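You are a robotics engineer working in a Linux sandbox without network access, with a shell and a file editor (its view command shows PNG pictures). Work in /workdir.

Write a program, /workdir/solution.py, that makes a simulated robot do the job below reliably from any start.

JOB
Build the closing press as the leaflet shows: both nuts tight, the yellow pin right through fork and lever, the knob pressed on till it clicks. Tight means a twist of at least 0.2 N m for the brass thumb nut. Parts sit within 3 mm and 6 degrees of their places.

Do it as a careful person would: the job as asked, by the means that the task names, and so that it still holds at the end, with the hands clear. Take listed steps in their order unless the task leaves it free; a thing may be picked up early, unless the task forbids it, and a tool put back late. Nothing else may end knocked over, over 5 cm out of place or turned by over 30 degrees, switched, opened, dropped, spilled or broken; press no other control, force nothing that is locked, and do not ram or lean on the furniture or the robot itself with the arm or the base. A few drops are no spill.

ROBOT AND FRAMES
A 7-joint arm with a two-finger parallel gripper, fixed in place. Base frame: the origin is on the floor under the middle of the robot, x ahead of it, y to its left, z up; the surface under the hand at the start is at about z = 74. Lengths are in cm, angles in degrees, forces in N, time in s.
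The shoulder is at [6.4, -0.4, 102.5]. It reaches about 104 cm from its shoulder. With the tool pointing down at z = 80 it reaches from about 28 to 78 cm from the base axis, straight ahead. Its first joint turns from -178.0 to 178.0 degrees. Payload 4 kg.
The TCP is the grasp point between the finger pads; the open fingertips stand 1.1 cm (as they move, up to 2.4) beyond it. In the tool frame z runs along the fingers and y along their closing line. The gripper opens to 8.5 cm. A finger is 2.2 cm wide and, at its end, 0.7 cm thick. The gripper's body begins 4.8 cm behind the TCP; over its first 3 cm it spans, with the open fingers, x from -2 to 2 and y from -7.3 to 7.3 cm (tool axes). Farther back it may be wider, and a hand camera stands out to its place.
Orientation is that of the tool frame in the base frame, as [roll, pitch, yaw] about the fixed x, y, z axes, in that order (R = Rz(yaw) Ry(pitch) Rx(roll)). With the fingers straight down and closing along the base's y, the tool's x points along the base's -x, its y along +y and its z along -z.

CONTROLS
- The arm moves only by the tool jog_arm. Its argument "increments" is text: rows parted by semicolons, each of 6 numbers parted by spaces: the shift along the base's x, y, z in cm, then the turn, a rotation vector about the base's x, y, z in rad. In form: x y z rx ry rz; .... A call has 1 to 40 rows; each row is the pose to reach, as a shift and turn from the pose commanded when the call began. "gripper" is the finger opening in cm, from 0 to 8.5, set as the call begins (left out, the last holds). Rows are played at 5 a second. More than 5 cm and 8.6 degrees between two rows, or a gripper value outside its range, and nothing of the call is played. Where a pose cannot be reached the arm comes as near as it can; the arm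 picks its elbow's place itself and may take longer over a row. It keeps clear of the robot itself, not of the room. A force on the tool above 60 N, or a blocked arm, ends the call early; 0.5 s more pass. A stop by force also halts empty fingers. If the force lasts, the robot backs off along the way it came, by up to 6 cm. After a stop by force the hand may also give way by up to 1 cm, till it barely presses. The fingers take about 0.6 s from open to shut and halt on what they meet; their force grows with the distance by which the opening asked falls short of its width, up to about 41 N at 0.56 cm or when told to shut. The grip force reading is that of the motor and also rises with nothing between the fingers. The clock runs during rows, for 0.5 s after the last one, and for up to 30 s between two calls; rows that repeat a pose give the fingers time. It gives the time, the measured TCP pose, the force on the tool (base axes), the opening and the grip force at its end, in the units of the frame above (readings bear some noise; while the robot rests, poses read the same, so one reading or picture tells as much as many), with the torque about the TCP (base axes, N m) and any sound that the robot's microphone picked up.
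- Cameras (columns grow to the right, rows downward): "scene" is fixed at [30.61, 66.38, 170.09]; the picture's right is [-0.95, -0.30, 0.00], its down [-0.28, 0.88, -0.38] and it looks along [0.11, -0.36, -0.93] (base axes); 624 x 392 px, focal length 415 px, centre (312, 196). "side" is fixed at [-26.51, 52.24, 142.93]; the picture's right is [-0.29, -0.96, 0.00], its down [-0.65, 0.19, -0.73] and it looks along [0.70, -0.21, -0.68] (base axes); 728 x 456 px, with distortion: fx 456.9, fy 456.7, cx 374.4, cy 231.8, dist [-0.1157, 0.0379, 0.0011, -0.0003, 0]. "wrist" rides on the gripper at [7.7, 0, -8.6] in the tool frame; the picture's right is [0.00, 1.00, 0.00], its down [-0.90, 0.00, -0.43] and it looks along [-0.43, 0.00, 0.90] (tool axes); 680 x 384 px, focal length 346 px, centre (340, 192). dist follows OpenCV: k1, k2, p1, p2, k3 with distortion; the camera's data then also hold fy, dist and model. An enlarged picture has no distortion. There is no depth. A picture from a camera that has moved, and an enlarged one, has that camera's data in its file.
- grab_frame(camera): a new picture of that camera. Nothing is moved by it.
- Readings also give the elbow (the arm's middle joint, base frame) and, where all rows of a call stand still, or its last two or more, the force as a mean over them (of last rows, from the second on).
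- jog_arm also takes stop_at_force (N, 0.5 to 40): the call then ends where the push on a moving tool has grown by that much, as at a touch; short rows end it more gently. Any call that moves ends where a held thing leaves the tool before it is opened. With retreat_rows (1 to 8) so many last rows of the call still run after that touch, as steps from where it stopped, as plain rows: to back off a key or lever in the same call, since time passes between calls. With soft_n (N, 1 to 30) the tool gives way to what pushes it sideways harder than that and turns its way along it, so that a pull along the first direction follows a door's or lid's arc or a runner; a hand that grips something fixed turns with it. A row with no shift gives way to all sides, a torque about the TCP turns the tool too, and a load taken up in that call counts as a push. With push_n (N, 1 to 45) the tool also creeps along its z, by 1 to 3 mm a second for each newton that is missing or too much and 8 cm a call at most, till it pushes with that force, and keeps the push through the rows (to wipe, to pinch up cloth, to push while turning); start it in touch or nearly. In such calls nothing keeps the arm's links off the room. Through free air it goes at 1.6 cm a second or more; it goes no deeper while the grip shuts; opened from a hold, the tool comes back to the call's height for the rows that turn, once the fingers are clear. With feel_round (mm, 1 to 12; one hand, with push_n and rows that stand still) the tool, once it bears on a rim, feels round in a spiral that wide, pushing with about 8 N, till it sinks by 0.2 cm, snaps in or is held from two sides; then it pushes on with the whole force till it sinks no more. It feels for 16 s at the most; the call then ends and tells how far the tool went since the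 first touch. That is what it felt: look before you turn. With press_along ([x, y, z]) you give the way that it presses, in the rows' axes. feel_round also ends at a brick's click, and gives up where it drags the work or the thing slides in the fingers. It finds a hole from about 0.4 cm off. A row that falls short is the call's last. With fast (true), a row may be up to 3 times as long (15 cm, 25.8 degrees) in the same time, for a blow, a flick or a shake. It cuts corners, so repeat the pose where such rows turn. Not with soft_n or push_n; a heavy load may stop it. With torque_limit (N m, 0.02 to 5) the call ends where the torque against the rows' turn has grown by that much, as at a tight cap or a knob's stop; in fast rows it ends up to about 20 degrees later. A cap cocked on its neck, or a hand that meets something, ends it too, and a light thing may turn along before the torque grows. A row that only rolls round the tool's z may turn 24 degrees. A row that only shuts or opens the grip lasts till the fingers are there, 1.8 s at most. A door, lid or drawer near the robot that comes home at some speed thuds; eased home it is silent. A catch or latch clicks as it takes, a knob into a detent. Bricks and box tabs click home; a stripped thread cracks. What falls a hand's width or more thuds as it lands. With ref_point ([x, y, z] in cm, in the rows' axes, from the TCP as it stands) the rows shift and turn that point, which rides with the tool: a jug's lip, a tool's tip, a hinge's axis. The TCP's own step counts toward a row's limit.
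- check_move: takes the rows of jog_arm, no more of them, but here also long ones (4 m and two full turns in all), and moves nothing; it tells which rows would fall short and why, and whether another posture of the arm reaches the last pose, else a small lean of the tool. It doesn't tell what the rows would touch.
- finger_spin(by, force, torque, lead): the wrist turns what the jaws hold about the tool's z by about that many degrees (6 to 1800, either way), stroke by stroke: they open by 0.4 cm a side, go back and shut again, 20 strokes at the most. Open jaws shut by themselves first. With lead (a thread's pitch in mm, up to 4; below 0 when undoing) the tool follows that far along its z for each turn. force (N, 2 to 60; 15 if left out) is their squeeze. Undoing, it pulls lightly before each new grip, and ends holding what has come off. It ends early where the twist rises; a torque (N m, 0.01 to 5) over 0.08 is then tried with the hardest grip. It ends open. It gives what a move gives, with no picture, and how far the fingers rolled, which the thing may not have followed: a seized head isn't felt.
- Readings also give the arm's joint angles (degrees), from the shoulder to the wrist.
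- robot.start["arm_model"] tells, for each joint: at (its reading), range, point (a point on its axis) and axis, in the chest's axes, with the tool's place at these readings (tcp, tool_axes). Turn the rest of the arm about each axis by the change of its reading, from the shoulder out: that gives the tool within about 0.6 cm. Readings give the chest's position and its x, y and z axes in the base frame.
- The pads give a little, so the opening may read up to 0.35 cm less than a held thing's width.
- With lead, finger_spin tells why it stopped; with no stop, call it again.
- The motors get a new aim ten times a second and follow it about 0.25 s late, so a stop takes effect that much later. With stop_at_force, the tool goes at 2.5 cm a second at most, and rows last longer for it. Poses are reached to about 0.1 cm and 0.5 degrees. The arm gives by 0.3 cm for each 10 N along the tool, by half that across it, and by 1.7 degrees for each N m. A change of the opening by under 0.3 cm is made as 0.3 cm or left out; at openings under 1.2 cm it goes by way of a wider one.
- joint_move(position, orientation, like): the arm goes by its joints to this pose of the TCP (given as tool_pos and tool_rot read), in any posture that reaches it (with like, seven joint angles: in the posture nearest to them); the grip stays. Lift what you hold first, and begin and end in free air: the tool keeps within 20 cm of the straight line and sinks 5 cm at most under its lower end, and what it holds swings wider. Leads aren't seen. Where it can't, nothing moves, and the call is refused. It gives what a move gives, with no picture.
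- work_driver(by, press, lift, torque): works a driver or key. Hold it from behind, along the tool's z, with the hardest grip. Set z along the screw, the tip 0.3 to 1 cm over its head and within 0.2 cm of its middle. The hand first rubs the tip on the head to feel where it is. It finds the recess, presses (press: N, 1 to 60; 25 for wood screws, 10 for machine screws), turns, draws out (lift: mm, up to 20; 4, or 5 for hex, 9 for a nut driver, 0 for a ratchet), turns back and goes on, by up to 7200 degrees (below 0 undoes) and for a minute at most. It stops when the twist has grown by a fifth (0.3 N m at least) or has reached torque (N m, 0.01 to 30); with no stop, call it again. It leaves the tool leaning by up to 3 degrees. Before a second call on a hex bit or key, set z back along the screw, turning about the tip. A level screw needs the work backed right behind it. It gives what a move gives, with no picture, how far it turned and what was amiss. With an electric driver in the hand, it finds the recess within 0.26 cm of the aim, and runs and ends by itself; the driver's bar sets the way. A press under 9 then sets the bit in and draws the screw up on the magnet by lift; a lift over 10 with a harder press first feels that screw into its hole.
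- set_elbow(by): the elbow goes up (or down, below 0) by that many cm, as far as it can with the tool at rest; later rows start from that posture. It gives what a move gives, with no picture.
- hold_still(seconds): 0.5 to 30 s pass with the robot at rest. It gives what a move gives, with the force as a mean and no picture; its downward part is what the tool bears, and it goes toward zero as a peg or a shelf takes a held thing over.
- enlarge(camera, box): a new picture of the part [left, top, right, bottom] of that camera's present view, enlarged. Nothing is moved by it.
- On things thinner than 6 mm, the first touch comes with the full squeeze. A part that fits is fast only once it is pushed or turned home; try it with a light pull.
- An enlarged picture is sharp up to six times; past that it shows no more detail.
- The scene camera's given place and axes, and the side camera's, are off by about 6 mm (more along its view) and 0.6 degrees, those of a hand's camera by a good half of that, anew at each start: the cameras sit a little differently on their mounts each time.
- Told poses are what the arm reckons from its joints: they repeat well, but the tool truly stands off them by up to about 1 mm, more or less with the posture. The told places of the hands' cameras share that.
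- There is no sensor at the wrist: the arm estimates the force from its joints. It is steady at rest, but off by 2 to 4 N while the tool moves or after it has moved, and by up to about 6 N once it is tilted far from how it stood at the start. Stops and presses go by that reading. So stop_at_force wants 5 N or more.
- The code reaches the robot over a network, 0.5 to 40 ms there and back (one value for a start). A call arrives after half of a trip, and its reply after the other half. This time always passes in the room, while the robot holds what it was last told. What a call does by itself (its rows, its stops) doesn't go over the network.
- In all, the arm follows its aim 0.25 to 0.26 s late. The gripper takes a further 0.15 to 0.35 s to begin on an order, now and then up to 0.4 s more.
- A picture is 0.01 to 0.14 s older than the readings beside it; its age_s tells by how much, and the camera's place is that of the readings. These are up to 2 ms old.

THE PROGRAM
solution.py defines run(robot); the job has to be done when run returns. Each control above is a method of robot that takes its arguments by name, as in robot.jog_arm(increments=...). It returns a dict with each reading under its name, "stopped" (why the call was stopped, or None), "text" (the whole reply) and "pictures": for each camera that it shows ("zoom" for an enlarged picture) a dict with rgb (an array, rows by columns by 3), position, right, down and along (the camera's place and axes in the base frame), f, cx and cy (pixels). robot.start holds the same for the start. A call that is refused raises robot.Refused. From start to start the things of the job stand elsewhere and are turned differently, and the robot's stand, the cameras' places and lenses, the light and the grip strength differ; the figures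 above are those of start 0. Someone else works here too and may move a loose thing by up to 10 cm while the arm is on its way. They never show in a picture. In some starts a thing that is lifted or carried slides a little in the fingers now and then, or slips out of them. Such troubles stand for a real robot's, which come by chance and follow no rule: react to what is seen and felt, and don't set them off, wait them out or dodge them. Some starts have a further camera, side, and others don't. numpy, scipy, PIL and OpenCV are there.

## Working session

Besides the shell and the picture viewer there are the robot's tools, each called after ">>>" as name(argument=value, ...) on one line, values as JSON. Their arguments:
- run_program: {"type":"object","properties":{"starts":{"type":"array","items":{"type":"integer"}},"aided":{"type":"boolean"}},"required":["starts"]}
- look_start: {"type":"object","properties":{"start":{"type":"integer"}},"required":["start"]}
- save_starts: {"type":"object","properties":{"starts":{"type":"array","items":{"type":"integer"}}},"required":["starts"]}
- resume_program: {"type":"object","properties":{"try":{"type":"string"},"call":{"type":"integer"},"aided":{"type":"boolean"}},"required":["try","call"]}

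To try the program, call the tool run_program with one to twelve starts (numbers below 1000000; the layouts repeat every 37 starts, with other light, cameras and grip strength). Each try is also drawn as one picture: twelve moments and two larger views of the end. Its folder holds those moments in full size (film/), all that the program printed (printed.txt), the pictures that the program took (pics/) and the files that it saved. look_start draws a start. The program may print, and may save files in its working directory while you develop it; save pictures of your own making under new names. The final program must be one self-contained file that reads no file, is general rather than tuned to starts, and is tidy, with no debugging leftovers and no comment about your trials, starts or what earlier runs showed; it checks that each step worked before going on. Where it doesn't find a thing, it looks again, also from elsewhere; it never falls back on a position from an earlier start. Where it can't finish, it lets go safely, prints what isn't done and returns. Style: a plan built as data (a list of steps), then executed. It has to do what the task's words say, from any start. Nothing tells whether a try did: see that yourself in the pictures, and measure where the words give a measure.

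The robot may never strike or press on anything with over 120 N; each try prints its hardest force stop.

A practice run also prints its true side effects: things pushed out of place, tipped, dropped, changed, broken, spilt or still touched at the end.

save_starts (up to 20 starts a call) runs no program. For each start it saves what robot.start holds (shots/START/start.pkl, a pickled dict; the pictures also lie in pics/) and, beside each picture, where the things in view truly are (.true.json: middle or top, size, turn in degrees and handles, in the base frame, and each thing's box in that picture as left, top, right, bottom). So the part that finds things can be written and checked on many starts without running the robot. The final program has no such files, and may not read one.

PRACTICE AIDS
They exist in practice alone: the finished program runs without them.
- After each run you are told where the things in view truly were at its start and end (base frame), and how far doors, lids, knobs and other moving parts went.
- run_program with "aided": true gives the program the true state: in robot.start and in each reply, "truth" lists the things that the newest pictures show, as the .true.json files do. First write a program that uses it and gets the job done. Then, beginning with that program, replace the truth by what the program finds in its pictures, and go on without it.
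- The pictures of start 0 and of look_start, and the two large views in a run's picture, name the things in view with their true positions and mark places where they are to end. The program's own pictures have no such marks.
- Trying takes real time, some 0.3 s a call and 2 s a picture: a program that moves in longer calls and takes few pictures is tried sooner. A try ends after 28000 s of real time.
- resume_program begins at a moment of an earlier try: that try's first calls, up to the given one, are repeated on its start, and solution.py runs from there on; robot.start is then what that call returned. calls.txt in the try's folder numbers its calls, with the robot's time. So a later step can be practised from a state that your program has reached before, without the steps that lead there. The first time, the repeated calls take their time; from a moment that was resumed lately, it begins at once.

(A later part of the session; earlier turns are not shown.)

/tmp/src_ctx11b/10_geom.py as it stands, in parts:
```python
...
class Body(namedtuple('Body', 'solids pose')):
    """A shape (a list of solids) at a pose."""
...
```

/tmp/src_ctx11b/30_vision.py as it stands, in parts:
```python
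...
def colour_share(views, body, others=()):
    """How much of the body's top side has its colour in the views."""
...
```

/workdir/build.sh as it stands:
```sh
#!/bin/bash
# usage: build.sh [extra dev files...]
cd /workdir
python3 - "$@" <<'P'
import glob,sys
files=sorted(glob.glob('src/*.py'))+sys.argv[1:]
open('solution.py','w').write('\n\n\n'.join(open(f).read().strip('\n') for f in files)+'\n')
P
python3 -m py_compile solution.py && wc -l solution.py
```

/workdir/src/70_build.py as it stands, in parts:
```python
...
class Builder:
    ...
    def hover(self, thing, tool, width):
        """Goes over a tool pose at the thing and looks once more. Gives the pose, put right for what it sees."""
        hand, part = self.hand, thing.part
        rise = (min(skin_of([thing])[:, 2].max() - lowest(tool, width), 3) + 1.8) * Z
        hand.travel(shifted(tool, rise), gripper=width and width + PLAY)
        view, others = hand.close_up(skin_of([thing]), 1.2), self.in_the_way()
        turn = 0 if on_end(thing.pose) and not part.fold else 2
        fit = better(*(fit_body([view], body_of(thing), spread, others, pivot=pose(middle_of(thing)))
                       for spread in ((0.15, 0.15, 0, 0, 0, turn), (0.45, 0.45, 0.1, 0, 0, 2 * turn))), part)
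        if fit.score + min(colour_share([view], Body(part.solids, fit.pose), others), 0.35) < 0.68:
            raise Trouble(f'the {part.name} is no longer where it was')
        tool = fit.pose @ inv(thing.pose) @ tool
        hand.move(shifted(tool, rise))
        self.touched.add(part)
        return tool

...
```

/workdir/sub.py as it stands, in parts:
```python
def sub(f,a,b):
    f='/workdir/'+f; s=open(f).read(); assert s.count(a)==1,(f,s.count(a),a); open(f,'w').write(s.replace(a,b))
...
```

```bash
cd /workdir && cat src/40_hand.py && cat src/50_bench.py
```

```text
# ---------------------------------------------------------------- the arm

class Trouble(Exception):
    """A step did not go as it should."""


class GiveUp(Exception):
    """The job cannot be finished."""


SHOULDER_AT = np.array([6.0, 0.0, 102.5])
UPPER_ARM, FOREARM, WRIST_TO_TCP = 42.1, 31.4, 30.95
NEAREST, FARTHEST, WRIST_BEND = 26.5, 71.5, 110
FREE_PACE, CARRY_PACE = 4.5, 2.5  # cm a row
DOWN = pose(turn=180 * X)  # fingers down, the camera toward +x


def azimuth(point):
    return np.degrees(np.arctan2(*(point - SHOULDER_AT)[1::-1]))


def tool_pose(at, twist, lean=(0, 0, 0)):
    """Twist 0 has the camera away from the robot; the lean is a turn in axes that look away from the robot."""
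    return pose(at, azimuth(at) * Z) @ pose(turn=lean) @ pose(turn=twist * Z) @ DOWN


def twist_and_lean(tool):
    local = pose(turn=-azimuth(tool[:3, 3]) * Z) @ tool @ DOWN
    lean = unit(np.cross(Z, local[:3, 2])) * angle_between(Z, local[:3, 2])
    return yaw_of(pose(turn=-lean) @ local), lean


def wrist_of(tool):
    return tool[:3, 3] - WRIST_TO_TCP * tool[:3, 2] - SHOULDER_AT


def reachable(tool):
    """Whether the arm reaches this pose with its elbow up and with room left in its joints."""
    wrist = wrist_of(tool)
    span = np.linalg.norm(wrist)
    if not NEAREST <= span <= FARTHEST:
        return False
    along = (span ** 2 + UPPER_ARM ** 2 - FOREARM ** 2) / (2 * span)
    up = unit(Z - unit(wrist) * unit(wrist)[2])
    elbow = along * unit(wrist) + np.sqrt(UPPER_ARM ** 2 - along ** 2) * up
    return angle_between(wrist - elbow, tool[:3, 2]) <= WRIST_BEND


def eased(tool):
    """The pose, shifted toward the robot and straightened as far as the arm needs."""
    twist, lean = twist_and_lean(tool)
    for share in np.linspace(1, 0, 21):
        easier = tool_pose(tool[:3, 3], twist, share * lean)
        wrist = wrist_of(easier)
        excess = np.linalg.norm(wrist[:2]) - np.sqrt(FARTHEST ** 2 - wrist[2] ** 2) + 0.01
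        easier = shifted(easier, -max(excess, 0) * unit(wrist * (X + Y)))
        if reachable(easier):
            break
    return easier


def plain_posture(tool):
    """Rough joint angles for the pose with the elbow up, and swung away from the mast on the stand's left."""
    bearing = azimuth(tool[:3, 3])
    away = max(bearing - 60, 0)
    return [float(angle) for angle in (bearing - 0.7 * away, 25, -away, 70, 0, 90, twist_and_lean(tool)[0])]


class Hand:
    """The robot's moves and pictures, in poses. `holding` is the width of what the fingers are to keep hold of."""

    def __init__(self, robot):
        self.robot, self.mount, self.grey = robot, np.eye(4), None
        self.ceiling = robot.start['tool_pos'][2]
        self.holding, self.sounds = None, ''
        self.note(robot.start)
        self.aim = self.tool

    def note(self, reply):
        self.reply, self.opening = reply, reply['width']
        self.sounds += str(reply.get('heard') or '')
        self.tool = pose(reply['tool_pos'])
        self.tool[:3, :3] = Rotation.from_euler('xyz', reply['tool_rot'], degrees=True).as_matrix()

    def call(self, name, **arguments):
        """A control that moves the arm by its own lights."""
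        self.note(getattr(self.robot, name)(**arguments))
        self.aim = self.tool
        return self.reply

    def jog(self, path, **options):
        """Plays the poses as rows. Tells whether the last one was reached."""
        while path:
            count = sum(1 for _ in itertools.takewhile(lambda p: gap(p, self.aim)[1] < 165, path[:40]))
            rows, path = path[:count], path[count:]
            start = self.aim
            steps = [[*(p - start)[:3, 3], *np.radians(turn_of(p @ inv(start)))] for p in rows]
            text = '; '.join(' '.join(f'{value:.5f}' for value in step) for step in steps)
            self.note(self.robot.jog_arm(increments=text, **options))
            distance, angle = gap(self.tool, rows[-1])
            if self.reply['stopped'] or distance > 1.2 or angle > 4:
                line = [blend(a, b, t) for a, b in zip([start, *rows], rows) for t in np.linspace(0, 1, 21)]
                nearest = min(line, key=lambda p: gap(p, self.tool)[0])
                self.aim = nearest if np.all(np.less(gap(nearest, self.tool), (0.3, 1.5))) else self.tool
            else:
                self.aim = rows[-1]
            if self.has_lost_hold():
                raise Trouble('the part slipped out of the fingers')
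            if self.aim is not rows[-1]:
                return False
        return True

    def has_lost_hold(self):
        return self.holding is not None and self.opening < self.holding - 0.45

    def line(self, start, goal, step=4.0):
        distance, angle = gap(start, goal)
        count = int(max(distance / step, angle / 7.5)) + 1
        return [blend(start, goal, (k + 1) / count) for k in range(count)]

    def move(self, goal, step=4.0, **options):
        return self.jog(self.line(self.aim, goal, step), **options)

    def aloft(self, tool, extra=0):
        """The pose, raised to the travelling level or that much over it."""
        return eased(shifted(tool, max(self.ceiling + extra - tool[2, 3], 0) * Z))

    def route(self, goal):
        """Up to the travelling level, round the robot and down again, the wrist never turning over its stop."""
        ends = [self.aloft(self.aim), self.aloft(goal)]
        polar = []
        for end in ends:
            at, (twist, lean) = end[:3, 3], twist_and_lean(end)
            polar.append(np.r_[azimuth(at), np.linalg.norm((at - SHOULDER_AT)[:2]), at[2], twist, lean])
        polar[0][3] -= 360 * np.round((polar[0][3] - self.reply['joint angles'][6]) / 360)
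        marks = [ends[0]]
        for share in np.linspace(0, 1, 13)[1:]:
            bearing, radius, z, twist, *lean = polar[0] + share * (polar[1] - polar[0])
            at = SHOULDER_AT * (X + Y) + apply(pose(turn=bearing * Z), [radius, 0, z])
            marks.append(eased(tool_pose(at, twist, lean)))
        marks = [self.aim, *marks, goal]
        fine = [p for a, b in zip(marks, marks[1:]) for p in self.line(a, b, 0.5)]
        path, pace = [self.aim], CARRY_PACE if self.holding else FREE_PACE
        for here, ahead in zip(fine, fine[1:]):
            room = np.clip(0.8 + 0.7 * min(gap(here, self.aim)[0], gap(here, goal)[0]), 0, pace)
            if np.any(np.greater(gap(path[-1], ahead), (room, 8.2))):
                path.append(here)
        return [*path[1:], goal]

    def travel(self, goal, **options):
        """Goes there through free air. Where the arm halts to keep clear of its own stand, it goes on by its joints."""
        for tries_left in (2, 1, 0):
            if self.jog(self.route(goal), **options):
                break
            why = self.reply['stopped'] or 'out of reach'
            if not tries_left or self.reply['stopped'] and "robot's body" not in why:
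                raise Trouble(f'the arm did not get through ({why})')
            self.move(self.aloft(self.aim))
            self.swing(goal if tries_left == 1 else self.aim)
        self.aim = blend(self.aim, self.tool, 0.3 if np.all(np.less(gap(self.aim, self.tool), (0.2, 0.8))) else 1)

    def reach(self, goal, **options):
        """Goes straight to a pose that is close by, and through free air to any other."""
        distance, angle = gap(self.aim, goal)
        go = self.move if distance < 3 and angle < 8 else self.travel
        go(goal, **options)

    def swing(self, tool):
        """Goes by the joints to high over that pose, into the plain posture."""
        goal = self.aloft(tool, 6)
        angles = Rotation.from_matrix(goal[:3, :3]).as_euler('xyz', degrees=True).tolist()
        with contextlib.suppress(self.robot.Refused):
            self.call('joint_move', position=goal[:3, 3].tolist(), orientation=angles, like=plain_posture(goal))

    def unfold(self):
        """Rises and takes the plain posture, with the wrist well away from its stops."""
        at = SHOULDER_AT * (X + Y) + apply(pose(turn=azimuth(self.aim[:3, 3]) * Z), [46, 0, self.ceiling])
        self.travel(tool_pose(at, np.clip(self.reply['joint angles'][6], -100, 100)), gripper=WIDE_OPEN)
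        if abs(self.reply['joint angles'][2]) > 40:
            self.swing(self.aim)

    def lift_elbow(self):
        if not plain_posture(self.aim)[2] - 30 < self.reply['joint angles'][2] < 30:
            self.call('set_elbow', by=10)

    def bear(self, way, force, rows, **options):
        """Pushes that way with a steady force while the tool is free to give."""
        self.jog([self.aim] * rows, push_n=force, press_along=way.tolist(), **options)
        self.aim = self.tool if self.reply['stopped'] else shifted(self.tool, 0.03 * force * way)

    def unwind(self, goal):
        """Back to that pose after a spin, the way that the wrist came."""
        rough = twist_and_lean(goal)[0] - self.reply['joint angles'][6]
        half_way = turned(goal, -(rough + wrap(yaw_of(goal @ inv(self.aim)) - rough)) / 2 * Z)
        self.jog(self.line(self.aim, half_way) + self.line(half_way, goal))

    def grip(self, opening):
        self.jog([self.aim] * 4, gripper=float(opening))

    def fingers(self):
        """The hand as a body, for what it hides."""
        blocks = hand_blocks(self.opening, self.opening)[2:4]
        backs = [box(x, (s * (y[0] + 0.3), s * y[1]), z) for x, y, z in blocks for s in SIDES]
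        return Body(pads(self.opening) + backs, self.tool)

    def picture(self, box):
        reply = self.robot.enlarge(camera='wrist', box=[float(edge) for edge in box])
        return View(reply['pictures']['zoom'], self.mount, self.grey)

    def close_up(self, points, margin=0.7):
        """A picture enlarged to hold these points and a margin (cm) round them."""
        p = apply(inv(self.tool @ WRIST_CAMERA @ self.mount), points)
        depth = np.maximum(p[:, 2:], 1)
        low, high = (np.clip(pick(FOCAL * (p[:, :2] + s * margin) / depth, axis=0) + PICTURE / 2, 0, PICTURE)
                     for pick, s in ((np.min, -1), (np.max, 1)))
        half = PICTURE / 2 * max(*(high - low) / PICTURE, 0.3)
        middle = np.clip((low + high) / 2, half, PICTURE - half)
        return self.picture(np.round([*(middle - half), *(middle + half)]))
# ---------------------------------------------------------------- the bench

TABLE_GUESS = 74.0
OVER_FINGERS = (122, 0, 558, 245)  # the part of the wrist picture that the fingers stay out of
FINGERS = (110, 124, 570, 384)
WORK_AREA, WORK_HALF = (-3, -3, 0), (38, 30)  # round the base, in its frame
FAR_AREA, FAR_HALF = (-50, -3, 0), (13, 30)  # where the table goes on beside it
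SHOWS = 0.55  # the least score of a thing that is really there
LEAFLETS_FROM, LEAFLET_SLOPE = 11, 2.05  # what stands that far behind the base is a leaflet, leaning back


Thing = namedtuple('Thing', 'part pose')


def body_of(thing):
    return Body(thing.part.solids, thing.pose)


def middle_of(thing):
    return apply(thing.pose, thing.part.middle)


def off_usual(part, at):
    """By how many degrees the part at that pose is tipped from its usual rest."""
    return abs(angle_between(at[:3, 2], Z) - angle_between(part.rests[0][:3, 2], Z))


def is_usual(thing):
    return off_usual(*thing) < 15


def is_large(part):
    return np.ptp(part.skin) > 8


def ledges(thing):
    """The main top and the highest top of a thing, where others can come to lie: their poses and half sizes."""
    flats = [solid for solid in thing.part.solids if is_usual(thing) and not solid.curved and not solid.hole]
    tops = flats[:1] + sorted(flats, key=lambda solid: -(solid.mid + solid.half)[2])[:1]
    return [(thing.pose @ pose(solid.mid + solid.half * Z), solid.half) for solid in dict.fromkeys(tops)]


def showing(views, thing):
    return [view for view in views if view.shows(view.project(middle_of(thing)), -20)]


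def better(tight, wide, part):
    """The fit with less freedom, unless the other one is clearly better."""
    return wide if wide.score > tight.score + 0.06 + max(solid.error for solid in part.solids) else tight


class Bench:
    """What the robot knows of the table, and the looks that it takes. `hint` is a part that has just left the hand."""

    def __init__(self, hand):
        self.hand = hand
        self.frame = pose(TABLE_GUESS * Z)
        self.built, self.loose, self.hint = [], [], None

    def look(self, point, twist, distance, lean=(0, 0, 0), **options):
        """A picture of that point from the travelling level or above, the tool leaning as far as the reach asks."""
        ray = WRIST_CAMERA[:3, :3] @ unit(np.r_[np.reshape(OVER_FINGERS, (2, 2)).mean(0) - PICTURE / 2, FOCAL])
        for extra in sorted(range(-50, 41, 5), key=abs):
            tool = tool_pose(point, twist, np.add(lean, extra * Y)) @ pose(-WRIST_CAMERA[:3, 3] - distance * ray)
            along = tool[:3, :3] @ ray
            tool = shifted(tool, along * max(self.hand.ceiling - tool[2, 3], 0) / along[2])
            if reachable(tool):
                self.hand.travel(tool, **options)
                self.hand.lift_elbow()
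                return self.hand.picture(OVER_FINGERS)
        raise Trouble('no place to look from')

    def find_base(self):
        hand = self.hand
        hand.ceiling = TABLE_GUESS + 40
        hand.unfold()
        first = azimuth(hand.aim[:3, 3])
        for bearing in (first + turn for turn in (0, 40, -40, 80, -80, 120, -120)):
            if abs(bearing) > 120:
                continue
            centre = pose(SHOULDER_AT * (X + Y) + TABLE_GUESS * Z, bearing * Z) @ pose(56 * X)
            wide = self.look(centre[:3, 3], 0, 66)
            for guess, score in Plan([wide], centre, (24, 40), 0.25).spot(BASE, pose(), 2):
                if score > 0.3 and self.confirm_base(guess):
                    return
        raise Trouble('the base of the press is not to be seen')

    def confirm_base(self, guess):
        """Checks the guess from near by; then measures the base and the camera's mount together."""
        hand = self.hand
        if guess[:2, 1] @ (guess[:3, 3] - SHOULDER_AT)[:2] < 0:
            guess = turned(guess, 180 * Z)
        views = [self.look(guess[:3, 3], 0, 48)]
        fit = fit_body(views, Body(BASE.solids, guess), (1.2, 1.2, 0.6, 0, 0, 4))
        if fit.score < 0.6:
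            return False
        hand.ceiling = fit.pose[2, 3] + 23
        middle = fit.pose[:3, 3] + 3 * Z
        views += [self.look(middle, *how) for how in (
            (-60, 42, -22 * X), (-100, 29), (0, 29, -25 * Y), (100, 29), (60, 42, 22 * X))]
        fingers = hand.picture(FINGERS)
        fingers.told = inv(hand.tool) @ fingers.told
        mount, frame, scores = calibrate(views, fingers, hand.opening, fit.pose)
        if min(scores) < 0.5:
            return False
        hand.mount, self.frame = mount, frame
        plate = apply(self.frame, [(x, y, PLATE) for x in (-3, 0, 3) for y in (-3, 3)])
        hand.grey = np.median([v.tones(v.project(plate)) for v in views], axis=(0, 1))
        self.built = [Thing(BASE, self.frame)]
        return True

    def measure(self, views, guess):
        """Fits a guess to the views, lying flat or propped up. Gives how well it shows there, and the thing."""
        others = [body_of(o) for o in self.built + self.loose if 1 < gap(o.pose, guess.pose)[0] < 14]
        views, turn = showing(views, guess), 0 if on_end(guess.pose) and not guess.part.fold else 5
        pivot = pose(middle_of(guess))
        flat, propped = (fit_body(views, body_of(guess), spread, others, pivot=pivot)
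                         for spread in ((0.3, 0.3, 0.1, 0, 0, turn), (0.4, 0.4, 0.4, 8, 8, turn)))
        fit = better(flat, propped, guess.part)
        found = Thing(guess.part, fit.pose)
        if colour_share(views, body_of(found), others) <= 0.3:
            return 0, found
        belied = guess.part is NUT and is_usual(found) and not is_smooth_on_top(views, fit.pose)
        return fit.score * (0.6 if belied else 1), found

    def candidates(self, plans, part, rests, taken, most):
        """Where the part may lie in these ways, the likeliest first, leaving out the room of the things `taken`."""
        def is_free(guess, level):
            middle = middle_of(guess)
            column = np.linspace([*middle[:2], level + (1.2 if is_large(part) else 0.5)], middle + 2 * Z, 5)
            return all(body_of(other).distance(column).min() > 0.3 for other in taken)

        found = []
        for plan, rest in itertools.product(plans, rests):
            guesses = [(Thing(part, at), merit) for at, merit in plan.spot(part, rest, 12) if merit > 0.18]
            for guess, merit in [pair for pair in guesses if is_free(pair[0], plan.corner[2, 3])][:most]:
                score, thing = self.measure(plan.views, guess)
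                if score > 0.5 and self.is_borne(thing):
                    found.append((score + 0.8 * merit + 0.12 * is_usual(thing), thing))
        return [thing for _, thing in sorted(found, key=lambda pair: -pair[0])]

    def is_borne(self, thing):
        """Whether the thing reaches down to the table or to another thing, and not into the table."""
        skin = skin_of([thing])
        height = skin[:, 2].min() - self.frame[2, 3]
        gaps = [body_of(other).distance(skin).min() for other in self.built + self.loose]
        return height > -0.6 and min(height, *gaps) < 0.5

    def scan(self, twist=80, columns=(-23, -2, 19)):
        """Views of the whole work area, or of other strips across the table, each spot from two sides."""
        spots = [(x, y) for x in columns for y in (-16, 9)]
        return [self.look(apply(self.frame, [x, y, 0]), side * twist, 42)
                for side in (1, -1) for x, y in spots[::side]]

    def survey(self, wanted, twist=80):
        """Looks over the whole work area and notes where the wanted parts and the rack lie. Gives the views."""
        views = self.scan(twist)
        fine, coarse = (Plan(views, self.frame @ pose(WORK_AREA), WORK_HALF, cell) for cell in (0.14, 0.25))
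        self.loose = []
        for part in PLAINEST_FIRST:
            count = [RACK, *wanted].count(part)
            if count:
                plan = coarse if is_large(part) else fine
                self.loose += self.candidates([plan], part, part.rests[:1], self.built + self.loose, count + 2)[:count]
        return views

    def likeliest(self, views, part, centre, half, taken):
        """Where the part may lie, whichever way up: on that patch of the table, or on top of another thing."""
        cell = 0.25 if is_large(part) else 0.14
        others = [other for other in self.loose if other.part is not part and self.measure(views, other)[0] > SHOWS]
        plans = [Plan(views, self.frame @ pose(centre), half, cell)]
        plans += [Plan(views, top, size + 2, cell, on_mat=False)
                  for other in self.built + others for top, size in ledges(other)]
        return self.candidates(plans, part, part.rests, taken + others, 3)

    def whereabouts(self, part, wanted):
        """The places that are worth a closer look for the part: as noted, then from new looks over the table."""
        yield from [thing for thing in (self.hint, *self.loose) if thing and thing.part is part]
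        for twist in (80, 35):
            yield from self.likeliest(self.survey(wanted, twist), part, WORK_AREA, WORK_HALF, self.built)[:3]
        yield from self.likeliest(self.scan(columns=FAR_AREA[:1]), part, FAR_AREA, FAR_HALF, self.built)[:1]

    def find(self, part, wanted):
        """The part as it lies, and points on what stands round it."""
        for thing in self.whereabouts(part, wanted):
            unsure, self.hint = thing is self.hint, None
            found, around = self.examine(thing, unsure)
            if found:
                return found, around
        raise GiveUp(f'the {part.name} is not to be seen')

    def examine(self, thing, unsure):
        """Looks at a noted thing from three sides, and again if it lies elsewhere.

        Gives it as it lies now and what stands round it, or None twice.
        """
        part = thing.part
        for _ in range(3):
            middle, side = middle_of(thing), np.sign(self.hand.reply['joint angles'][6]) or 1
            views = [self.look(middle, side * twist, 33, gripper=WIDE_OPEN) for twist in (95, 0, -95)]
            self.loose = [other for other in self.loose if other.part is not part or gap(other.pose, thing.pose)[0] > 1]
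            score, thing = self.identify(views, thing, unsure)
            if score < SHOWS:
                return None, None
            if np.linalg.norm(middle_of(thing) - middle) < 6:
                break
        self.loose.insert(0, thing)
        return thing, self.obstacles(views, thing)

    def identify(self, views, thing, unsure):
        """The thing where it is expected or, if that is in doubt, the best match round there; and how well it shows."""
        score, found = self.measure(views, thing)
        if unsure or score < 0.8:
            taken = self.built + [other for other in self.loose if other.part is thing.part]
            centre = apply(inv(self.frame), middle_of(thing)) * (X + Y)
            for guess in self.likeliest(views, thing.part, centre, (18, 18), taken)[:1]:
                for at in (guess.pose, turned(guess.pose, 90 * Z, middle_of(guess))):
                    other_score, other = self.measure(views, Thing(guess.part, at))
                    if other_score + 0.08 * is_usual(other) > score + 0.08 * is_usual(found) + 0.02:
                        score, found = other_score, other
        return score, found

    def clearings(self, part):
        """Free places on the table within easy reach, the best first, each with what stands round it."""
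        views = self.scan()
        plan = Plan(views, self.frame @ pose(WORK_AREA), WORK_HALF, 0.25)
        bare = np.min([plan.layer('mat', level)[0] for level in (0, 2, 3.8)], axis=0) > 0.45
        rows, columns = np.indices(bare.shape)
        places = apply(plan.corner, plan.cell * np.stack([columns, rows, 0 * rows], -1))
        room = np.minimum(plan.cell * cv2.distanceTransform(bare.astype(np.uint8), cv2.DIST_L2, 3),
                          clearance(places, skin_of(self.built + self.loose)))
        reach = np.linalg.norm((places - SHOULDER_AT)[..., :2], axis=-1)
        merit = np.minimum(room, np.ptp(part.skin) / 2 + 7) - 0.2 * np.abs(reach - 50).clip(6)
        merit -= 20 * (apply(inv(self.frame), places)[..., 1] > LEAFLETS_FROM - 5)
        for _ in range(4):
            place = self.frame.copy()
            place[:3, 3] = places.reshape(-1, 3)[merit.argmax()]
            yield place, self.obstacles(views, Thing(part, place))
            merit -= 20 * (np.linalg.norm(places - place[:3, 3], axis=-1) < 8)

    def has_moved(self, views, thing):
        """Whether the views show the place of a noted thing, and not the thing in it."""
        return len(showing(views, thing)) > 1 and self.measure(views, thing)[0] < SHOWS

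    def obstacles(self, views, thing):
        """Points on all that stands near the thing: the known bodies, and the room that no view sees through.

        Where the table ends, there are points below its level.
        """
        near = [other for other in self.loose if gap(other.pose, thing.pose)[0] < 30]
        known = self.built + [other for other in near if other is thing or not self.has_moved(views, other)]
        steps, levels = np.arange(-14, 14.1, 0.4), np.arange(0.4, 16, 0.5)
        local = np.stack(np.meshgrid(steps, steps, levels, indexing='ij'), -1)
        local += apply(inv(self.frame), middle_of(thing)) * (X + Y)
        grid, behind = apply(self.frame, local), local[..., 1] > LEAFLETS_FROM
        seen, free, table = np.zeros((3, *grid.shape[:3]), int)
        for view in views:
            pixels = view.project(grid)
            shown = view.shows(pixels)
            columns, rows = np.rint(pixels[shown]).astype(int).T
            on_table, strange, pale = (mask[rows, columns] for mask in regions(view, map(body_of, known)))
            seen += shown
            table[shown] += on_table
            free[shown] += ~(strange | pale & behind[shown])
        full = (seen > 1) & (free == 0)
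        foot = full[:, :, :2].any(2)
        inside = 0.4 * cv2.distanceTransform(foot.astype(np.uint8), cv2.DIST_L2, 3)
        depth = steps - np.maximum.accumulate(np.where(free[:, :, :2].all(2), steps, -20), axis=1)
        full &= levels < (np.where(behind[:, :, 0], 1 + LEAFLET_SLOPE * depth, 6 + 1.4 * inside) * foot)[..., None]
        shell = full & ~ndimage.binary_erosion(full, border_value=1)
        void = grid[:, :, 0][table[:, :, 0] == 0] - Z
        bodies = skin_of(other for other in known if other is not thing)
        return np.vstack([grid[shell], void, bodies, shade_of(self.built)])

    def firm_only(self, around, thing):
        """The points round a thing, less those on small neighbours, which the fingers can push aside."""
        local = apply(inv(self.frame), around)
        close = np.linalg.norm((around - middle_of(thing))[:, :2], axis=1) < 6
        small = close & (local[:, 1] < LEAFLETS_FROM) & (local[:, 2] > 0)
        large = [other for other in self.loose if is_large(other.part) and other is not thing]
        return np.vstack([around[~small], skin_of(self.built + large), shade_of(self.built)])


def skin_of(things):
    return np.vstack([apply(thing.pose, thing.part.skin) for thing in things])


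def clearance(points, around):
    """How far each point is from the nearest one of `around`, as seen from above."""
    return KDTree(around[:, :2]).query(points[..., :2])[0]


def shade_of(press):
    """Points round the room under the press's upper parts, which the hand cannot enter from above."""
    frame, cell = press[0].pose, np.array([0.3, 0.3, 0.8])
    cells = np.rint(apply(inv(frame), skin_of(press)) / cell).astype(int)
    corner = cells.min(0)
    full = np.zeros(np.ptp(cells, axis=0) + 1, bool)
    full[tuple((cells[cells[:, 2] > 6] - corner).T)] = True
    full = np.logical_or.accumulate(full[..., ::-1], axis=2)[..., ::-1]
    return apply(frame, (np.argwhere(full & ~ndimage.binary_erosion(full)) + corner) * cell)


def regions(view, bodies):
    """Masks of a view: the table, things on it other than these bodies, and pale things beyond it."""
    def disc(size):
        return cv2.getStructuringElement(cv2.MORPH_ELLIPSE, (size, size))

    def opened(mask, size):
        return cv2.morphologyEx(mask.astype(np.uint8), cv2.MORPH_OPEN, disc(size))

    def hull(mask, pixels):
        cv2.fillConvexPoly(mask, cv2.convexHull(np.clip(pixels, -3000, 3000).astype(np.int32)), 1)

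    mat = opened(view.mask('mat'), 3)
    table, known = np.zeros((2, *mat.shape), np.uint8)
    patches = ndimage.label(opened(mat, 9))[0]
    large = (patches > 0) & (np.bincount(patches.flat)[patches] > 0.008 * mat.size)
    hull(table, np.argwhere(large)[:, ::-1] if large.any() else np.zeros((1, 2)))
    for body in bodies:
        for solid in body.solids:
            hull(known, view.project(apply(body.pose, solid.skin())))
    unknown = (1 - mat) & (1 - cv2.dilate(known, disc(13)))
    pale = opened(view.mask('steel') & (view.tones()[..., 2] - view.grey[2] > -0.4), 5)
    pale = cv2.morphologyEx(pale, cv2.MORPH_CLOSE, disc(61))
    return [mask.astype(bool) for mask in (table, opened(table & unknown, 7), opened(pale & unknown, 7))]
```

```bash
cd /workdir && ls runs | tail -8 && ls runs/057* && tail -40 runs/057*/log.txt && cat show.py && cat x/arg2.py x/res2.py
```

```text
056_start140
056_start141
056_start142
056_start143
056_start144
056_start145
057_start134
058_start139
calls.txt
film
film.png
fits.pkl
log.txt
nogrip.pkl
pics
printed.txt
solution.py
state_9.pkl
 fit41 measure thumb nut score 0.93 n237 d[ 0.03 -0.02 -0.01] r[-1.6 -1.4  0. ] truth-fit [0.06 0.03 0.08] tilt 180 yaw -74.0
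FOUND thumb nut [-7. -3.  2.] 180 truth-fit [0.07 0.02 0.08] tilt 180 yaw -74.0
 no grip fetch thumb nut
 no grip shift thumb nut
DRAG thumb nut [-5.2 -3.   0. ]
 fit42 hover thumb nut score 0.00 n0 d[0. 0. 0.] r[0. 0. 0.] truth-fit [0.07 0.02 0.08] tilt 180 yaw -74.0
 fit43 hover thumb nut score 0.00 n0 d[0. 0. 0.] r[0. 0. 0.] truth-fit [0.07 0.02 0.08] tilt 180 yaw -74.0
TROUBLE the thumb nut is no longer where it was
  #667 t1627  let_go<recover<do  p[34.71, 45.72, 83.78] F[-1.5, 1.6, -2.3] w0.0 q3=14 q7=-39  
 fit44 measure thumb nut score 0.93 n241 d[-0.02 -0.01  0.02] r[0. 0. 0.] truth-fit [0.09 0.03 0.06] tilt 180 yaw -74.0
 fit45 measure thumb nut score 0.94 n241 d[-0.01 -0.02  0.07] r[-1.1 -1.8  0. ] truth-fit [0.08 0.03 0.01] tilt 180 yaw -74.0
FOUND thumb nut [-7. -3.  2.] 180 truth-fit [0.09 0.03 0.06] tilt 180 yaw -74.0
 no grip fetch thumb nut
 no grip shift thumb nut
DRAG thumb nut [-5.2 -3.   0. ]
 fit46 hover thumb nut score 0.00 n0 d[0. 0. 0.] r[0. 0. 0.] truth-fit [0.09 0.03 0.06] tilt 180 yaw -74.0
 fit47 hover thumb nut score 0.00 n0 d[0. 0. 0.] r[0. 0. 0.] truth-fit [0.09 0.03 0.06] tilt 180 yaw -74.0
TROUBLE the thumb nut is no longer where it was
  #676 t1654  let_go<recover<do  p[34.66, 45.75, 83.83] F[-0.5, 1.0, -0.4] w0.0 q3=14 q7=-38  
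 fit48 measure thumb nut score 0.92 n240 d[0.04 0.02 0.04] r[0. 0. 0.] truth-fit [0.05 0.   0.02] tilt 180 yaw -74.0
 fit49 measure thumb nut score 0.91 n242 d[0.04 0.01 0.08] r[-2.6  0.4 -0. ] truth-fit [ 0.05  0.02 -0.02] tilt 180 yaw -74.0
FOUND thumb nut [-7. -3.  2.] 180 truth-fit [0.05 0.   0.02] tilt 180 yaw -74.0
 no grip fetch thumb nut
 no grip shift thumb nut
DRAG thumb nut [-5.2 -3.   0. ]
 fit50 hover thumb nut score 0.00 n0 d[0. 0. 0.] r[0. 0. 0.] truth-fit [0.05 0.   0.02] tilt 180 yaw -74.0
 fit51 hover thumb nut score 0.00 n0 d[0. 0. 0.] r[0. 0. 0.] truth-fit [0.05 0.   0.02] tilt 180 yaw -74.0
TROUBLE the thumb nut is no longer where it was
  #685 t1680  let_go<recover<do  p[34.73, 45.75, 83.81] F[-2.1, 0.8, -1.3] w0.0 q3=16 q7=-37  
 fit52 measure thumb nut score 0.90 n239 d[-0.   -0.04 -0.04] r[0. 0. 0.] truth-fit [0.05 0.04 0.06] tilt 180 yaw -74.0
 fit53 measure thumb nut score 0.89 n235 d[-0.   -0.07 -0.09] r[-3.  -0.3  0. ] truth-fit [0.05 0.07 0.11] tilt 180 yaw -74.0
FOUND thumb nut [-7. -3.  2.] 180 truth-fit [0.05 0.04 0.06] tilt 180 yaw -74.0
 no grip fetch thumb nut
 no grip shift thumb nut
DRAG thumb nut [-5.2 -3.   0. ]
 fit54 hover thumb nut score 0.00 n0 d[0. 0. 0.] r[0. 0. 0.] truth-fit [0.05 0.04 0.06] tilt 180 yaw -74.0
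 fit55 hover thumb nut score 0.00 n0 d[0. 0. 0.] r[0. 0. 0.] truth-fit [0.05 0.04 0.06] tilt 180 yaw -74.0
TROUBLE the thumb nut is no longer where it was
  #694 t1707  let_go<recover<do  p[34.66, 45.7, 83.83] F[-0.2, 1.5, -1.6] w0.0 q3=16 q7=-36  
GAVE UP the thumb nut does not go into its place
"""show.py run idx... : overlays of logged fits"""
from dev import *
PARTS={p.name:p for p in [BASE]+PLAINEST_FIRST}
def fingers_body(w,P):
    h=Hand.__new__(Hand); h.opening=w; h.tool=P; return h.fingers()
def getfit(run,i):
    D=pickle.load(open(f'/workdir/runs/{run}/fits.pkl','rb')); f=D['fits'][i]
    fs=sorted(glob.glob(f'/workdir/runs/{run}/pics/*zoom.png'),key=lambda s:int(os.path.basename(s).split('_')[0]))
    V=[]
    for n,c in zip(f['pics'],f['cams']):
        v=load(fs[n-1+(len(fs)-D.get("pics",len(fs)))],None,f['grey']); v.pose=c; V.append(v)
    O=[Body(PARTS[n].solids,p) if isinstance(n,str) else fingers_body(n,p) for n,p in f['others']]
    return f,V,O,PARTS[f['part']]
if __name__=='__main__':
    run=sys.argv[1]; ims=[];lab=[]
    for a in sys.argv[2:]:
        if '_' in a: run=a; continue
        f,V,O,part=getfit(run,int(a))
        for v in V: ims.append(draw(v,[Body(part.solids,f['fit'][0])],O)); lab.append(f"{run} {a} {f['who']} {f['fit'][1]:.2f}")
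    mont(ims,3,'/workdir/v/a.png',1,lab)
RESUMES = {'056_start134': (1375, 9, 11, 45.3), '056_start139': (490, 5, 7, 48.9)}
def run(robot):
    key = min(RESUMES, key=lambda k: abs(robot.start['time_s'] - RESUMES[k][0]) + 9 * (abs(robot.start['tool_pos'][1] - RESUMES[k][3]) > 3))
    _, first, last, _ = RESUMES[key]
    b = Builder(_Robot(robot), PLAN); _restore(b, key, first); b.hand.aim = b.hand.tool; b.touched = {PLAN[first].part}
    try:
        for index in range(first, last): b.do(PLAN[index])
    except (Trouble, GiveUp) as e: print('Trouble', e)
    finally: _pickle.dump(dict(pics=_S['pics'], fits=_S['fits'], frame=b.bench.frame, mount=b.hand.mount), open('fits.pkl', 'wb'))
```

```bash
cd /workdir && python3 show.py 057_start134 42 && cat x/log.py x/found.py | head -120
```

```text
import pickle as _pickle, sys as _sys, time as _time, traceback as _tb
np.set_printoptions(precision=2, suppress=True, linewidth=200)
_log = open('log.txt', 'w', buffering=1)
_S = dict(calls=0, pics=0, fits=[], builder=None, truth=None)
def note(*a):
    print(*[np.round(x, 3) if isinstance(x, (float, np.ndarray)) else x for x in a], file=_log)
_KIND = {'brass die': DIE, 'ram bar': RAM, 'black punch': PUNCH, 'blue bridge': BRIDGE, 'push rod': ROD, 'steel lever': LEVER,
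         'yellow pivot pin': PIN, 'return spring': SPRING, 'red spacer': SPACER, 'black ball knob': KNOB, 'brass thumb nut': NUT, 'pin rack': RACK}
_CENTRE = {'die': (0, 0, 1.1), 'ram bar': (0, 0, .7), 'punch': (0, 0, 1.9), 'bridge': (0, 1.75, 2.5), 'push rod': (0, 0, 1.95), 'lever': (0, -5.25, 1.35),
           'pin': (0, 0, 1.9), 'spring': (0, 0, 2.25), 'spacer': (0, 0, 1.05), 'knob': (0, 0, 1.25), 'thumb nut': (0, 0, .75), 'rack': (0, 0, 1.15)}
def _truth_of(part, at):
    c = apply(at, _CENTRE[part.name]); T = [t for t in _S['truth'] or [] if _KIND.get(t['name']) is part]
    if not T: return ''
    t = min(T, key=lambda t: np.linalg.norm(c - t['centre']))
    T = _S['builder'].hand.tool
    if _S['builder'].held and _S['builder'].held.part is part: return f"inhand err {T[:3, :3].T @ (t['centre'] - c)} at {apply(inv(T), t['centre']).round(2)} tilt {t.get('tilt')}"
    return f"truth-fit {np.round(t['centre'] - c, 2)} tilt {t.get('tilt')} yaw {t.get('yaw')}"
class _Robot:
    def __init__(s, r): s.r = r; s.start = r.start; s.Refused = r.Refused
    def __getattr__(s, n):
        def f(**k):
            r = getattr(s.r, n)(**k); _S['calls'] += 1
            if r.get('truth'): _S['truth'] = r['truth']
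            if n == 'enlarge': _S['pics'] += 1
            elif n != 'check_move':
                who = '<'.join(fr.name for fr in _tb.extract_stack()[-2:-7:-1] if fr.name not in ('jog', 'move', 'call', 'run', 'f', '_run', '_do_step', '_advance', 'reach'))
                extra = {a: (np.round(b, 2).tolist()) for a, b in k.items() if a not in ('increments', 'like', 'orientation', 'press_along')}
                std = ('stopped', 'text', 'time_s', 'tool_pos', 'tool_rot', 'wrist_force', 'moment', 'width', 'grasp_force', 'joint angles', 'elbow', 'truth', 'pictures', 'chest position', 'chest axes', 'mean force', "joints allow a turn about the tool's z of")
                odd = {a: b for a, b in r.items() if a not in std and not a.startswith('stopped in')}
                if ('look' not in who and 'travel' not in who) or r['stopped'] or r.get('heard') or abs(r['joint angles'][2]) > 60:
                    note(f"  #{_S['calls']} t{r['time_s']:.0f} {n if n != 'jog_arm' else ''} {who} {extra or ''} p{r['tool_pos']} F{r['wrist_force']} w{r['width']} q3={r['joint angles'][2]:.0f} q7={r['joint angles'][6]:.0f}", (r['stopped'] or '').replace("the force on the tool changed by as much as was asked; the commanded pose now lies on the row's line, as far along as the tool got", 'touch'), odd or '')
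            return r
        return f
_View_init = View.__init__
def _vi(s, *a, **k): _View_init(s, *a, **k); s.number = _S['pics']
View.__init__ = _vi
_fit_body = fit_body
def _name(solids): return next((p for p in [BASE] + PLAINEST_FIRST if p.solids is solids), None)
def fit_body(views, body, spread, others=(), rounds=2, pivot=None):
    fit = _fit_body(views, body, spread, others, rounds, pivot)
    who = _sys._getframe(1).f_code.co_name; who = _sys._getframe(2).f_code.co_name if who == '<genexpr>' else who; part = _name(body.solids)
    if views and who != 'calibrate' and not any(fr.name in ('candidates', 'likeliest', 'has_moved') for fr in _tb.extract_stack()[-6:]):
        pv = pose(body.pose[:3, 3]) if pivot is None else pivot; d = inv(pv) @ fit.pose @ inv(body.pose) @ pv
        note(f" fit{len(_S['fits'])} {who} {part and part.name} score {fit.score:.2f} n{fit.count} d{d[:3, 3].round(2)} r{turn_of(d).round(1)}", _truth_of(part, fit.pose) if part and part is not BASE else '')
        _S['fits'].append(dict(who=who, part=part and part.name, pics=[v.number for v in views], cams=[v.pose for v in views], grey=views[0].grey, pose=body.pose, spread=spread, pivot=pivot, fit=tuple(fit),
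                               others=[((_name(o.solids).name if _name(o.solids) else _S['builder'].hand.opening), o.pose) for o in others]))
    return fit
_B_init = Builder.__init__
def _bi(s, r, p): _B_init(s, r, p); _S['builder'] = s
Builder.__init__ = _bi
_best = best_grip
def best_grip(thing, around, *a):
    t = _time.process_time(); g = _best(thing, around, *a)
    who = _sys._getframe(2).f_code.co_name
    if who not in ('fetch', 'shift', 'keep_in_reach'): return g
    if g: note(' grip', who, thing.part.name, 'cost %.0f' % g.cost, 'pick', np.hstack(twist_and_lean(g.tool))[:3].round(), 'place', np.hstack(twist_and_lean(g.seat @ inv(g.in_hand)))[:3].round(), 'r', np.linalg.norm((g.tool[:3, 3] - SHOULDER_AT)[:2]), len(around), 'cpu', _time.process_time() - t)
    else: note(' no grip', who, thing.part.name); _pickle.dump((thing.part.name, thing.pose, around), open('nogrip.pkl', 'wb'))
    return g
_T_init = Trouble.__init__
def _ti(s, *a): note('TROUBLE', *a); Exception.__init__(s, *a)
Trouble.__init__ = _ti
_PARTS = {p.name: p for p in [BASE] + PLAINEST_FIRST}
def _dump(b, tag):
    th = lambda L: [(t.part.name, t.pose) for t in L]
    _pickle.dump(dict(call=_S['calls'], frame=b.bench.frame, built=th(b.bench.built), loose=th(b.bench.loose), mount=b.hand.mount, grey=b.hand.grey, ceiling=b.hand.ceiling, aim=b.hand.aim,
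                      held=b.held and th([b.held]), width=b.hand.holding), open(f'state_{tag}.pkl', 'wb'))
def _restore(b, run, tag):
    d = _pickle.load(open(f'/workdir/runs/{run}/state_{tag}.pkl', 'rb')); th = lambda L: [Thing(_PARTS[n], p) for n, p in L]
    b.bench.frame, b.bench.built, b.bench.loose = d['frame'], th(d['built']), th(d['loose'])
    b.hand.mount, b.hand.grey, b.hand.ceiling, b.hand.aim = d['mount'], d['grey'], d['ceiling'], d['aim']
    b.held = d['held'] and th(d['held'])[0]; b.hand.holding = b.held and d['width']; _S['calls'] = d['call']
_do = Builder.do
def _do_step(b, step):
    index = [s is step for s in PLAN].index(True)
    note('STEP', index, step.name, 'call', _S['calls']); _dump(b, index); _do(b, step); _dump(b, index + 1); note('DONE', index, 'call', _S['calls'])
Builder.do = _do_step
_G_init = GiveUp.__init__
def _gi(s, *a): note('GAVE UP', *a); Exception.__init__(s, *a)
GiveUp.__init__ = _gi
_drag = best_drag
def best_drag(thing, around, table):
    w = _drag(thing, around, table); note('DRAG', thing.part.name, w and w[1]); return w
_adv = Builder.advance
def _advance(s, *a, **k):
    r = _adv(s, *a, **k); note('left', r); return r
Builder.advance = _advance
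_sits = sits_at
def sits_at(found, seated, play):
    r = _sits(found, seated, play); note('verdict', r, middle_of(found) - middle_of(seated), gap(found.pose, seated.pose)[1]); return r
_gfc = Builder.grip_for_clearing
def _gfc2(s, step, thing, around, place, there):
    note('STAGE', thing.part.name, apply(inv(s.bench.frame), place[:3, 3])); t = _time.process_time(); rank, g = _gfc(s, step, thing, around, place, there)
    note(' clearing grip', rank, g and ('cost %.0f' % g.cost, np.hstack(twist_and_lean(g.tool))[:3].round(), np.hstack(twist_and_lean(g.seat @ inv(g.in_hand)))[:3].round(), 'tilt', round(angle_between(thing.pose[:3, 2], Z)), round(angle_between(g.seat[:3, 2], Z))), 'cpu', _time.process_time() - t); return rank, g
Builder.grip_for_clearing = _gfc2
_run = run
def run(robot):
    t = _time.time()
    try: _run(_Robot(robot))
    except (Trouble, GiveUp) as e: print('Trouble', e); note('GAVE UP', e)
    except Exception as e: note('CRASH', _tb.format_exc()); raise SystemExit(f'crash: {e!r}') from None
    finally:
        b = _S['builder']
        _pickle.dump(dict(pics=_S["pics"], fits=_S["fits"], frame=b.bench.frame, mount=b.hand.mount), open('fits.pkl', 'wb'))
        print('real', round(_time.time() - t), 'cpu', round(_time.process_time()), 'pics', _S['pics'])
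_find = Builder.find
def _find2(b, part):
    r = _find(b, part); note('FOUND', part.name, apply(inv(b.bench.frame), middle_of(r[0])).round(0), round(angle_between(r[0].pose[:3, 2], Z)), _truth_of(*r[0])); return r
Builder.find = _find2
```

View /workdir/v/a.png

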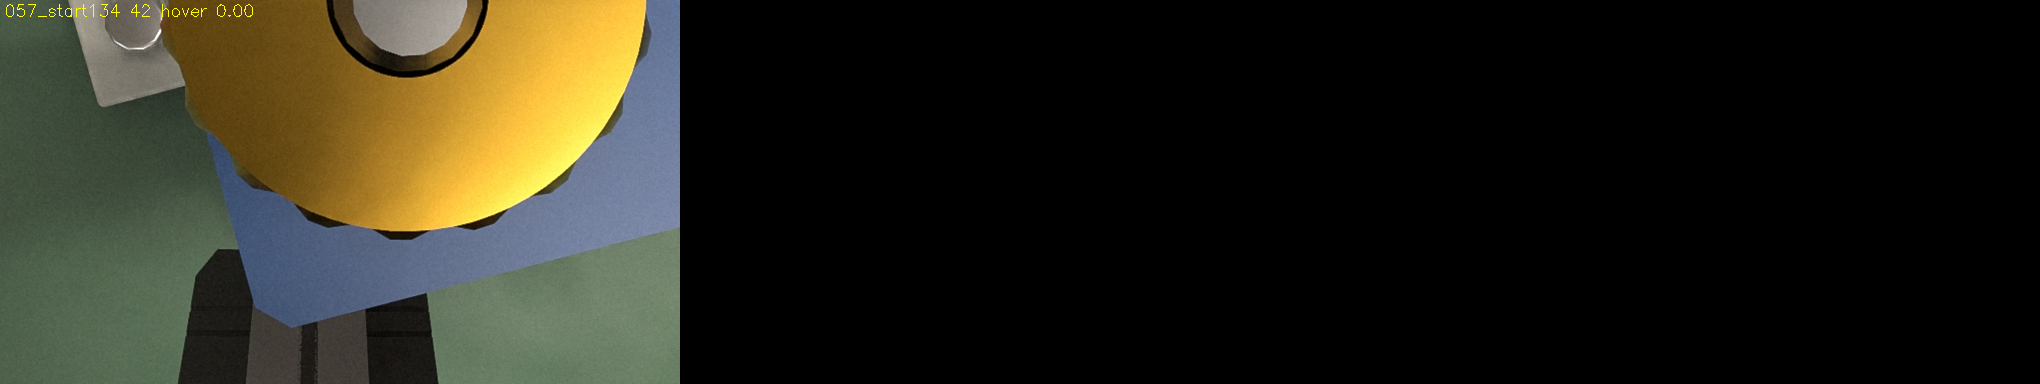

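```bash
cd /workdir && cp -r src /tmp/src_ctx12a && python3 - <<'P'
from sub import *
sub(U, """        if fit.score + min(colour_share([view], Body(part.solids, fit.pose), others), 0.35) < 0.68:
""", """        if fit.count and fit.score + min(colour_share([view], Body(part.solids, fit.pose), others), 0.35) < 0.68:
""")
P
cat sub.py | head -20; grep -n "fit.count and" src/*; echo "RESUMES = {'056_start134': (1375, 9, 11, 45.3)}" > x/arg2.py; ./build.sh x/log.py x/arg2.py x/found.py x/res2.py; awk 'length>120' src/*
```

```text
def sub(f,a,b):
    f='/workdir/'+f; s=open(f).read(); assert s.count(a)==1,(f,s.count(a),a); open(f,'w').write(s.replace(a,b))
def cut(f,a,e,b=''):
    f='/workdir/'+f; s=open(f).read(); i=s.index(a); j=s.index(e,i+1) if e else len(s); open(f,'w').write(s[:i]+b+s[j:])
G,M,V,S,H,B,R,U,L=['src/10_geom.py','src/20_models.py','src/30_vision.py','src/35_spot.py','src/40_hand.py','src/50_bench.py','src/60_grip.py','src/70_build.py','x/log.py']
src/70_build.py:186:        if fit.count and fit.score + min(colour_share([view], Body(part.solids, fit.pose), others), 0.35) < 0.68:
2039 solution.py
```

>>> resume_program(try="056_start134", call=603, aided=true)

```text
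start 134: the program ran to its end; ended at 2926 s after 530 calls; force stops 0; side effects: none; picture: runs/059_start134/film.png
truly, at the start (base frame, cm): brass die middle [36.2, 36.6, 75.1], turned 28.0 degrees; ram bar middle [24.0, 46.7, 74.7], turned -45.0 degrees; black punch middle [48.7, 50.2, 75.9], turned 124.0 degrees; blue bridge middle [41.4, 23.6, 76.5], turned 38.0 degrees; push rod middle [32.3, 40.2, 75.9], turned -153.0 degrees; steel lever middle [24.2, 38.4, 75.4], turned -130.0 degrees; yellow pivot pin middle [53.4, 37.1, 74.6], turned -77.0 degrees; return spring middle [18.1, 57.1, 76.2], turned 11.0 degrees; red spacer middle [38.1, 67.4, 75.0], turned 73.0 degrees; return spring middle [45.9, 54.7, 76.2], turned 81.0 degrees; red spacer middle [30.9, 60.6, 75.0], turned 112.0 degrees; black ball knob middle [24.2, 31.1, 75.3], turned 129.0 degrees; brass thumb nut middle [34.5, 55.0, 74.7], turned 59.0 degrees; brass thumb nut middle [30.9, 47.4, 74.7], turned -137.0 degrees; red catch cup middle [9.5, 59.0, 76.4], turned -45.0 degrees; grey outlet spout middle [17.4, 66.7, 78.3], turned -45.0 degrees
truly, at the end (base frame, cm): brass die middle [42.8, 43.5, 75.9], turned 135.0 degrees; ram bar middle [42.8, 43.5, 80.8], turned -45.0 degrees; blue bridge middle [44.0, 44.7, 86.1], turned -45.0 degrees; push rod middle [42.8, 43.5, 84.4], turned 2.0 degrees; steel lever middle [24.1, 38.3, 75.4], turned -144.0 degrees; yellow pivot pin middle [53.4, 37.1, 74.6], turned -77.0 degrees; return spring middle [38.9, 47.4, 77.8], turned -9.0 degrees; red spacer middle [38.9, 47.4, 82.5], turned 57.0 degrees; return spring middle [46.6, 39.6, 77.8], turned 68.0 degrees; red spacer middle [46.6, 39.6, 82.5], turned 114.0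 degrees; black ball knob middle [24.2, 31.1, 75.3], turned 129.0 degrees; brass thumb nut middle [38.9, 47.4, 85.7], turned -28.0 degrees; brass thumb nut middle [46.7, 39.6, 85.7], turned 167.0 degrees; pin rack middle [57.6, 32.9, 75.1], turned -45.0 degrees; leaflet middle [64.7, 58.1, 87.3], turned -52.0 degrees
```

```bash
cd /workdir && grep -E "TROUBLE|FOUND|DRAG|STAGE|GAVE|DONE|verdict" runs/059*/log.txt | cut -c1-160; cat runs/059*/printed.txt
```

```text
FOUND thumb nut [-7. -3.  2.] 180 truth-fit [ 0.08  0.07 -0.08] tilt 180 yaw -74.0
DRAG thumb nut [-5.2 -3.   0. ]
FOUND thumb nut [-7. -3.  2.] 180 truth-fit [ 0.03 -0.06  0.05] tilt 180 yaw -74.0
DRAG thumb nut [-5.2 -3.   0. ]
FOUND thumb nut [-7. -3.  2.] 180 truth-fit [-0.03 -0.02  0.08] tilt 180 yaw -74.0
DRAG thumb nut [-5.2 -3.   0. ]
FOUND thumb nut [-7. -3.  2.] 180 truth-fit [ 0.08 -0.05 -0.02] tilt 180 yaw -73.0
DRAG thumb nut [-5.2 -3.   0. ]
FOUND thumb nut [-7. -3.  2.] 180 truth-fit [ 0.08 -0.05 -0.03] tilt 180 yaw -73.0
DRAG thumb nut [-5.2 -3.   0. ]
TROUBLE the thumb nut cannot be gripped for its seat
FOUND thumb nut [-7. -3.  2.] 180 truth-fit [ 0.09 -0.06 -0.04] tilt 180 yaw -73.0
DRAG thumb nut [-5.2 -3.   0. ]
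FOUND thumb nut [-7. -3.  2.] 180 truth-fit [ 0.03 -0.04 -0.01] tilt 180 yaw -73.0
DRAG thumb nut [-5.2 -3.   0. ]
FOUND thumb nut [-7. -3.  2.] 180 truth-fit [ 0.06 -0.01 -0.04] tilt 180 yaw -73.0
DRAG thumb nut [-5.2 -3.   0. ]
FOUND thumb nut [-7. -3.  2.] 180 truth-fit [ 0.05 -0.07 -0.01] tilt 180 yaw -73.0
DRAG thumb nut [-5.2 -3.   0. ]
FOUND thumb nut [-7. -3.  2.] 180 truth-fit [ 0.07 -0.08  0.06] tilt 180 yaw -73.0
DRAG thumb nut [-5.2 -3.   0. ]
TROUBLE the thumb nut cannot be gripped for its seat
FOUND thumb nut [-7. -3.  2.] 180 truth-fit [ 0.04 -0.03 -0.07] tilt 180 yaw -74.0
DRAG thumb nut [-5.2 -3.   0. ]
FOUND thumb nut [-6. -3.  2.] 180 truth-fit [ 0.   -0.06  0.05] tilt 180 yaw -74.0
DRAG thumb nut [-5.2 -3.   0. ]
FOUND thumb nut [-7. -3.  2.] 180 truth-fit [ 0.02 -0.08 -0.06] tilt 180 yaw -73.0
DRAG thumb nut [-5.2 -3.   0. ]
FOUND thumb nut [-7. -3.  2.] 180 truth-fit [-0.   -0.07 -0.01] tilt 180 yaw -74.0
DRAG thumb nut [-5.2 -3.   0. ]
FOUND thumb nut [-6. -3.  2.] 180 truth-fit [ 0.07 -0.03  0.03] tilt 180 yaw -73.0
DRAG thumb nut [-5.2 -3.   0. ]
TROUBLE the thumb nut cannot be gripped for its seat
FOUND thumb nut [-6. -3.  2.] 180 truth-fit [ 0.07 -0.06 -0.05] tilt 180 yaw -73.0
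DRAG thumb nut [-5.2 -3.   0. ]
FOUND thumb nut [-6. -3.  2.] 180 truth-fit [ 0.08 -0.01 -0.11] tilt 180 yaw -73.0
STAGE thumb nut [-24.25 -17.25   0.  ]
STAGE thumb nut [ 18.75 -15.     0.  ]
STAGE thumb nut [  9.75 -13.     0.  ]
STAGE thumb nut [-22.25  -9.5    0.  ]
FOUND thumb nut [-23. -17.   1.] 0 truth-fit [-0.03 -0.01  0.03] tilt 0 yaw -122.0
verdict True [ 0.   -0.02 -0.01] 1.481
DONE 9 call 970
FOUND push rod [ -4. -14.   1.] 90 truth-fit [-0.08  0.02 -0.02] tilt 90 yaw -15.0
STAGE push rod [ 18.   -14.75   0.  ]
STAGE push rod [-21.75  -8.5    0.  ]
STAGE push rod [ 10.  -13.5   0. ]
STAGE push rod [-24.25 -17.5    0.  ]
FOUND push rod [ 18. -14.   1.] 90 truth-fit [ 0.1  -0.46 -0.04] tilt 90 yaw -75.0
STAGE push rod [-22.    -8.75   0.  ]
STAGE push rod [  7.  -14.5   0. ]
STAGE push rod [-24.25 -17.25   0.  ]
STAGE push rod [-19.75  -1.     0.  ]
FOUND push rod [-22.  -9.   2.] 0 truth-fit [ 0.07  0.02 -0.02] tilt 180 yaw 32.0
verdict True [-0.01  0.01  0.01] 0.202
DONE 10 call 1115
```

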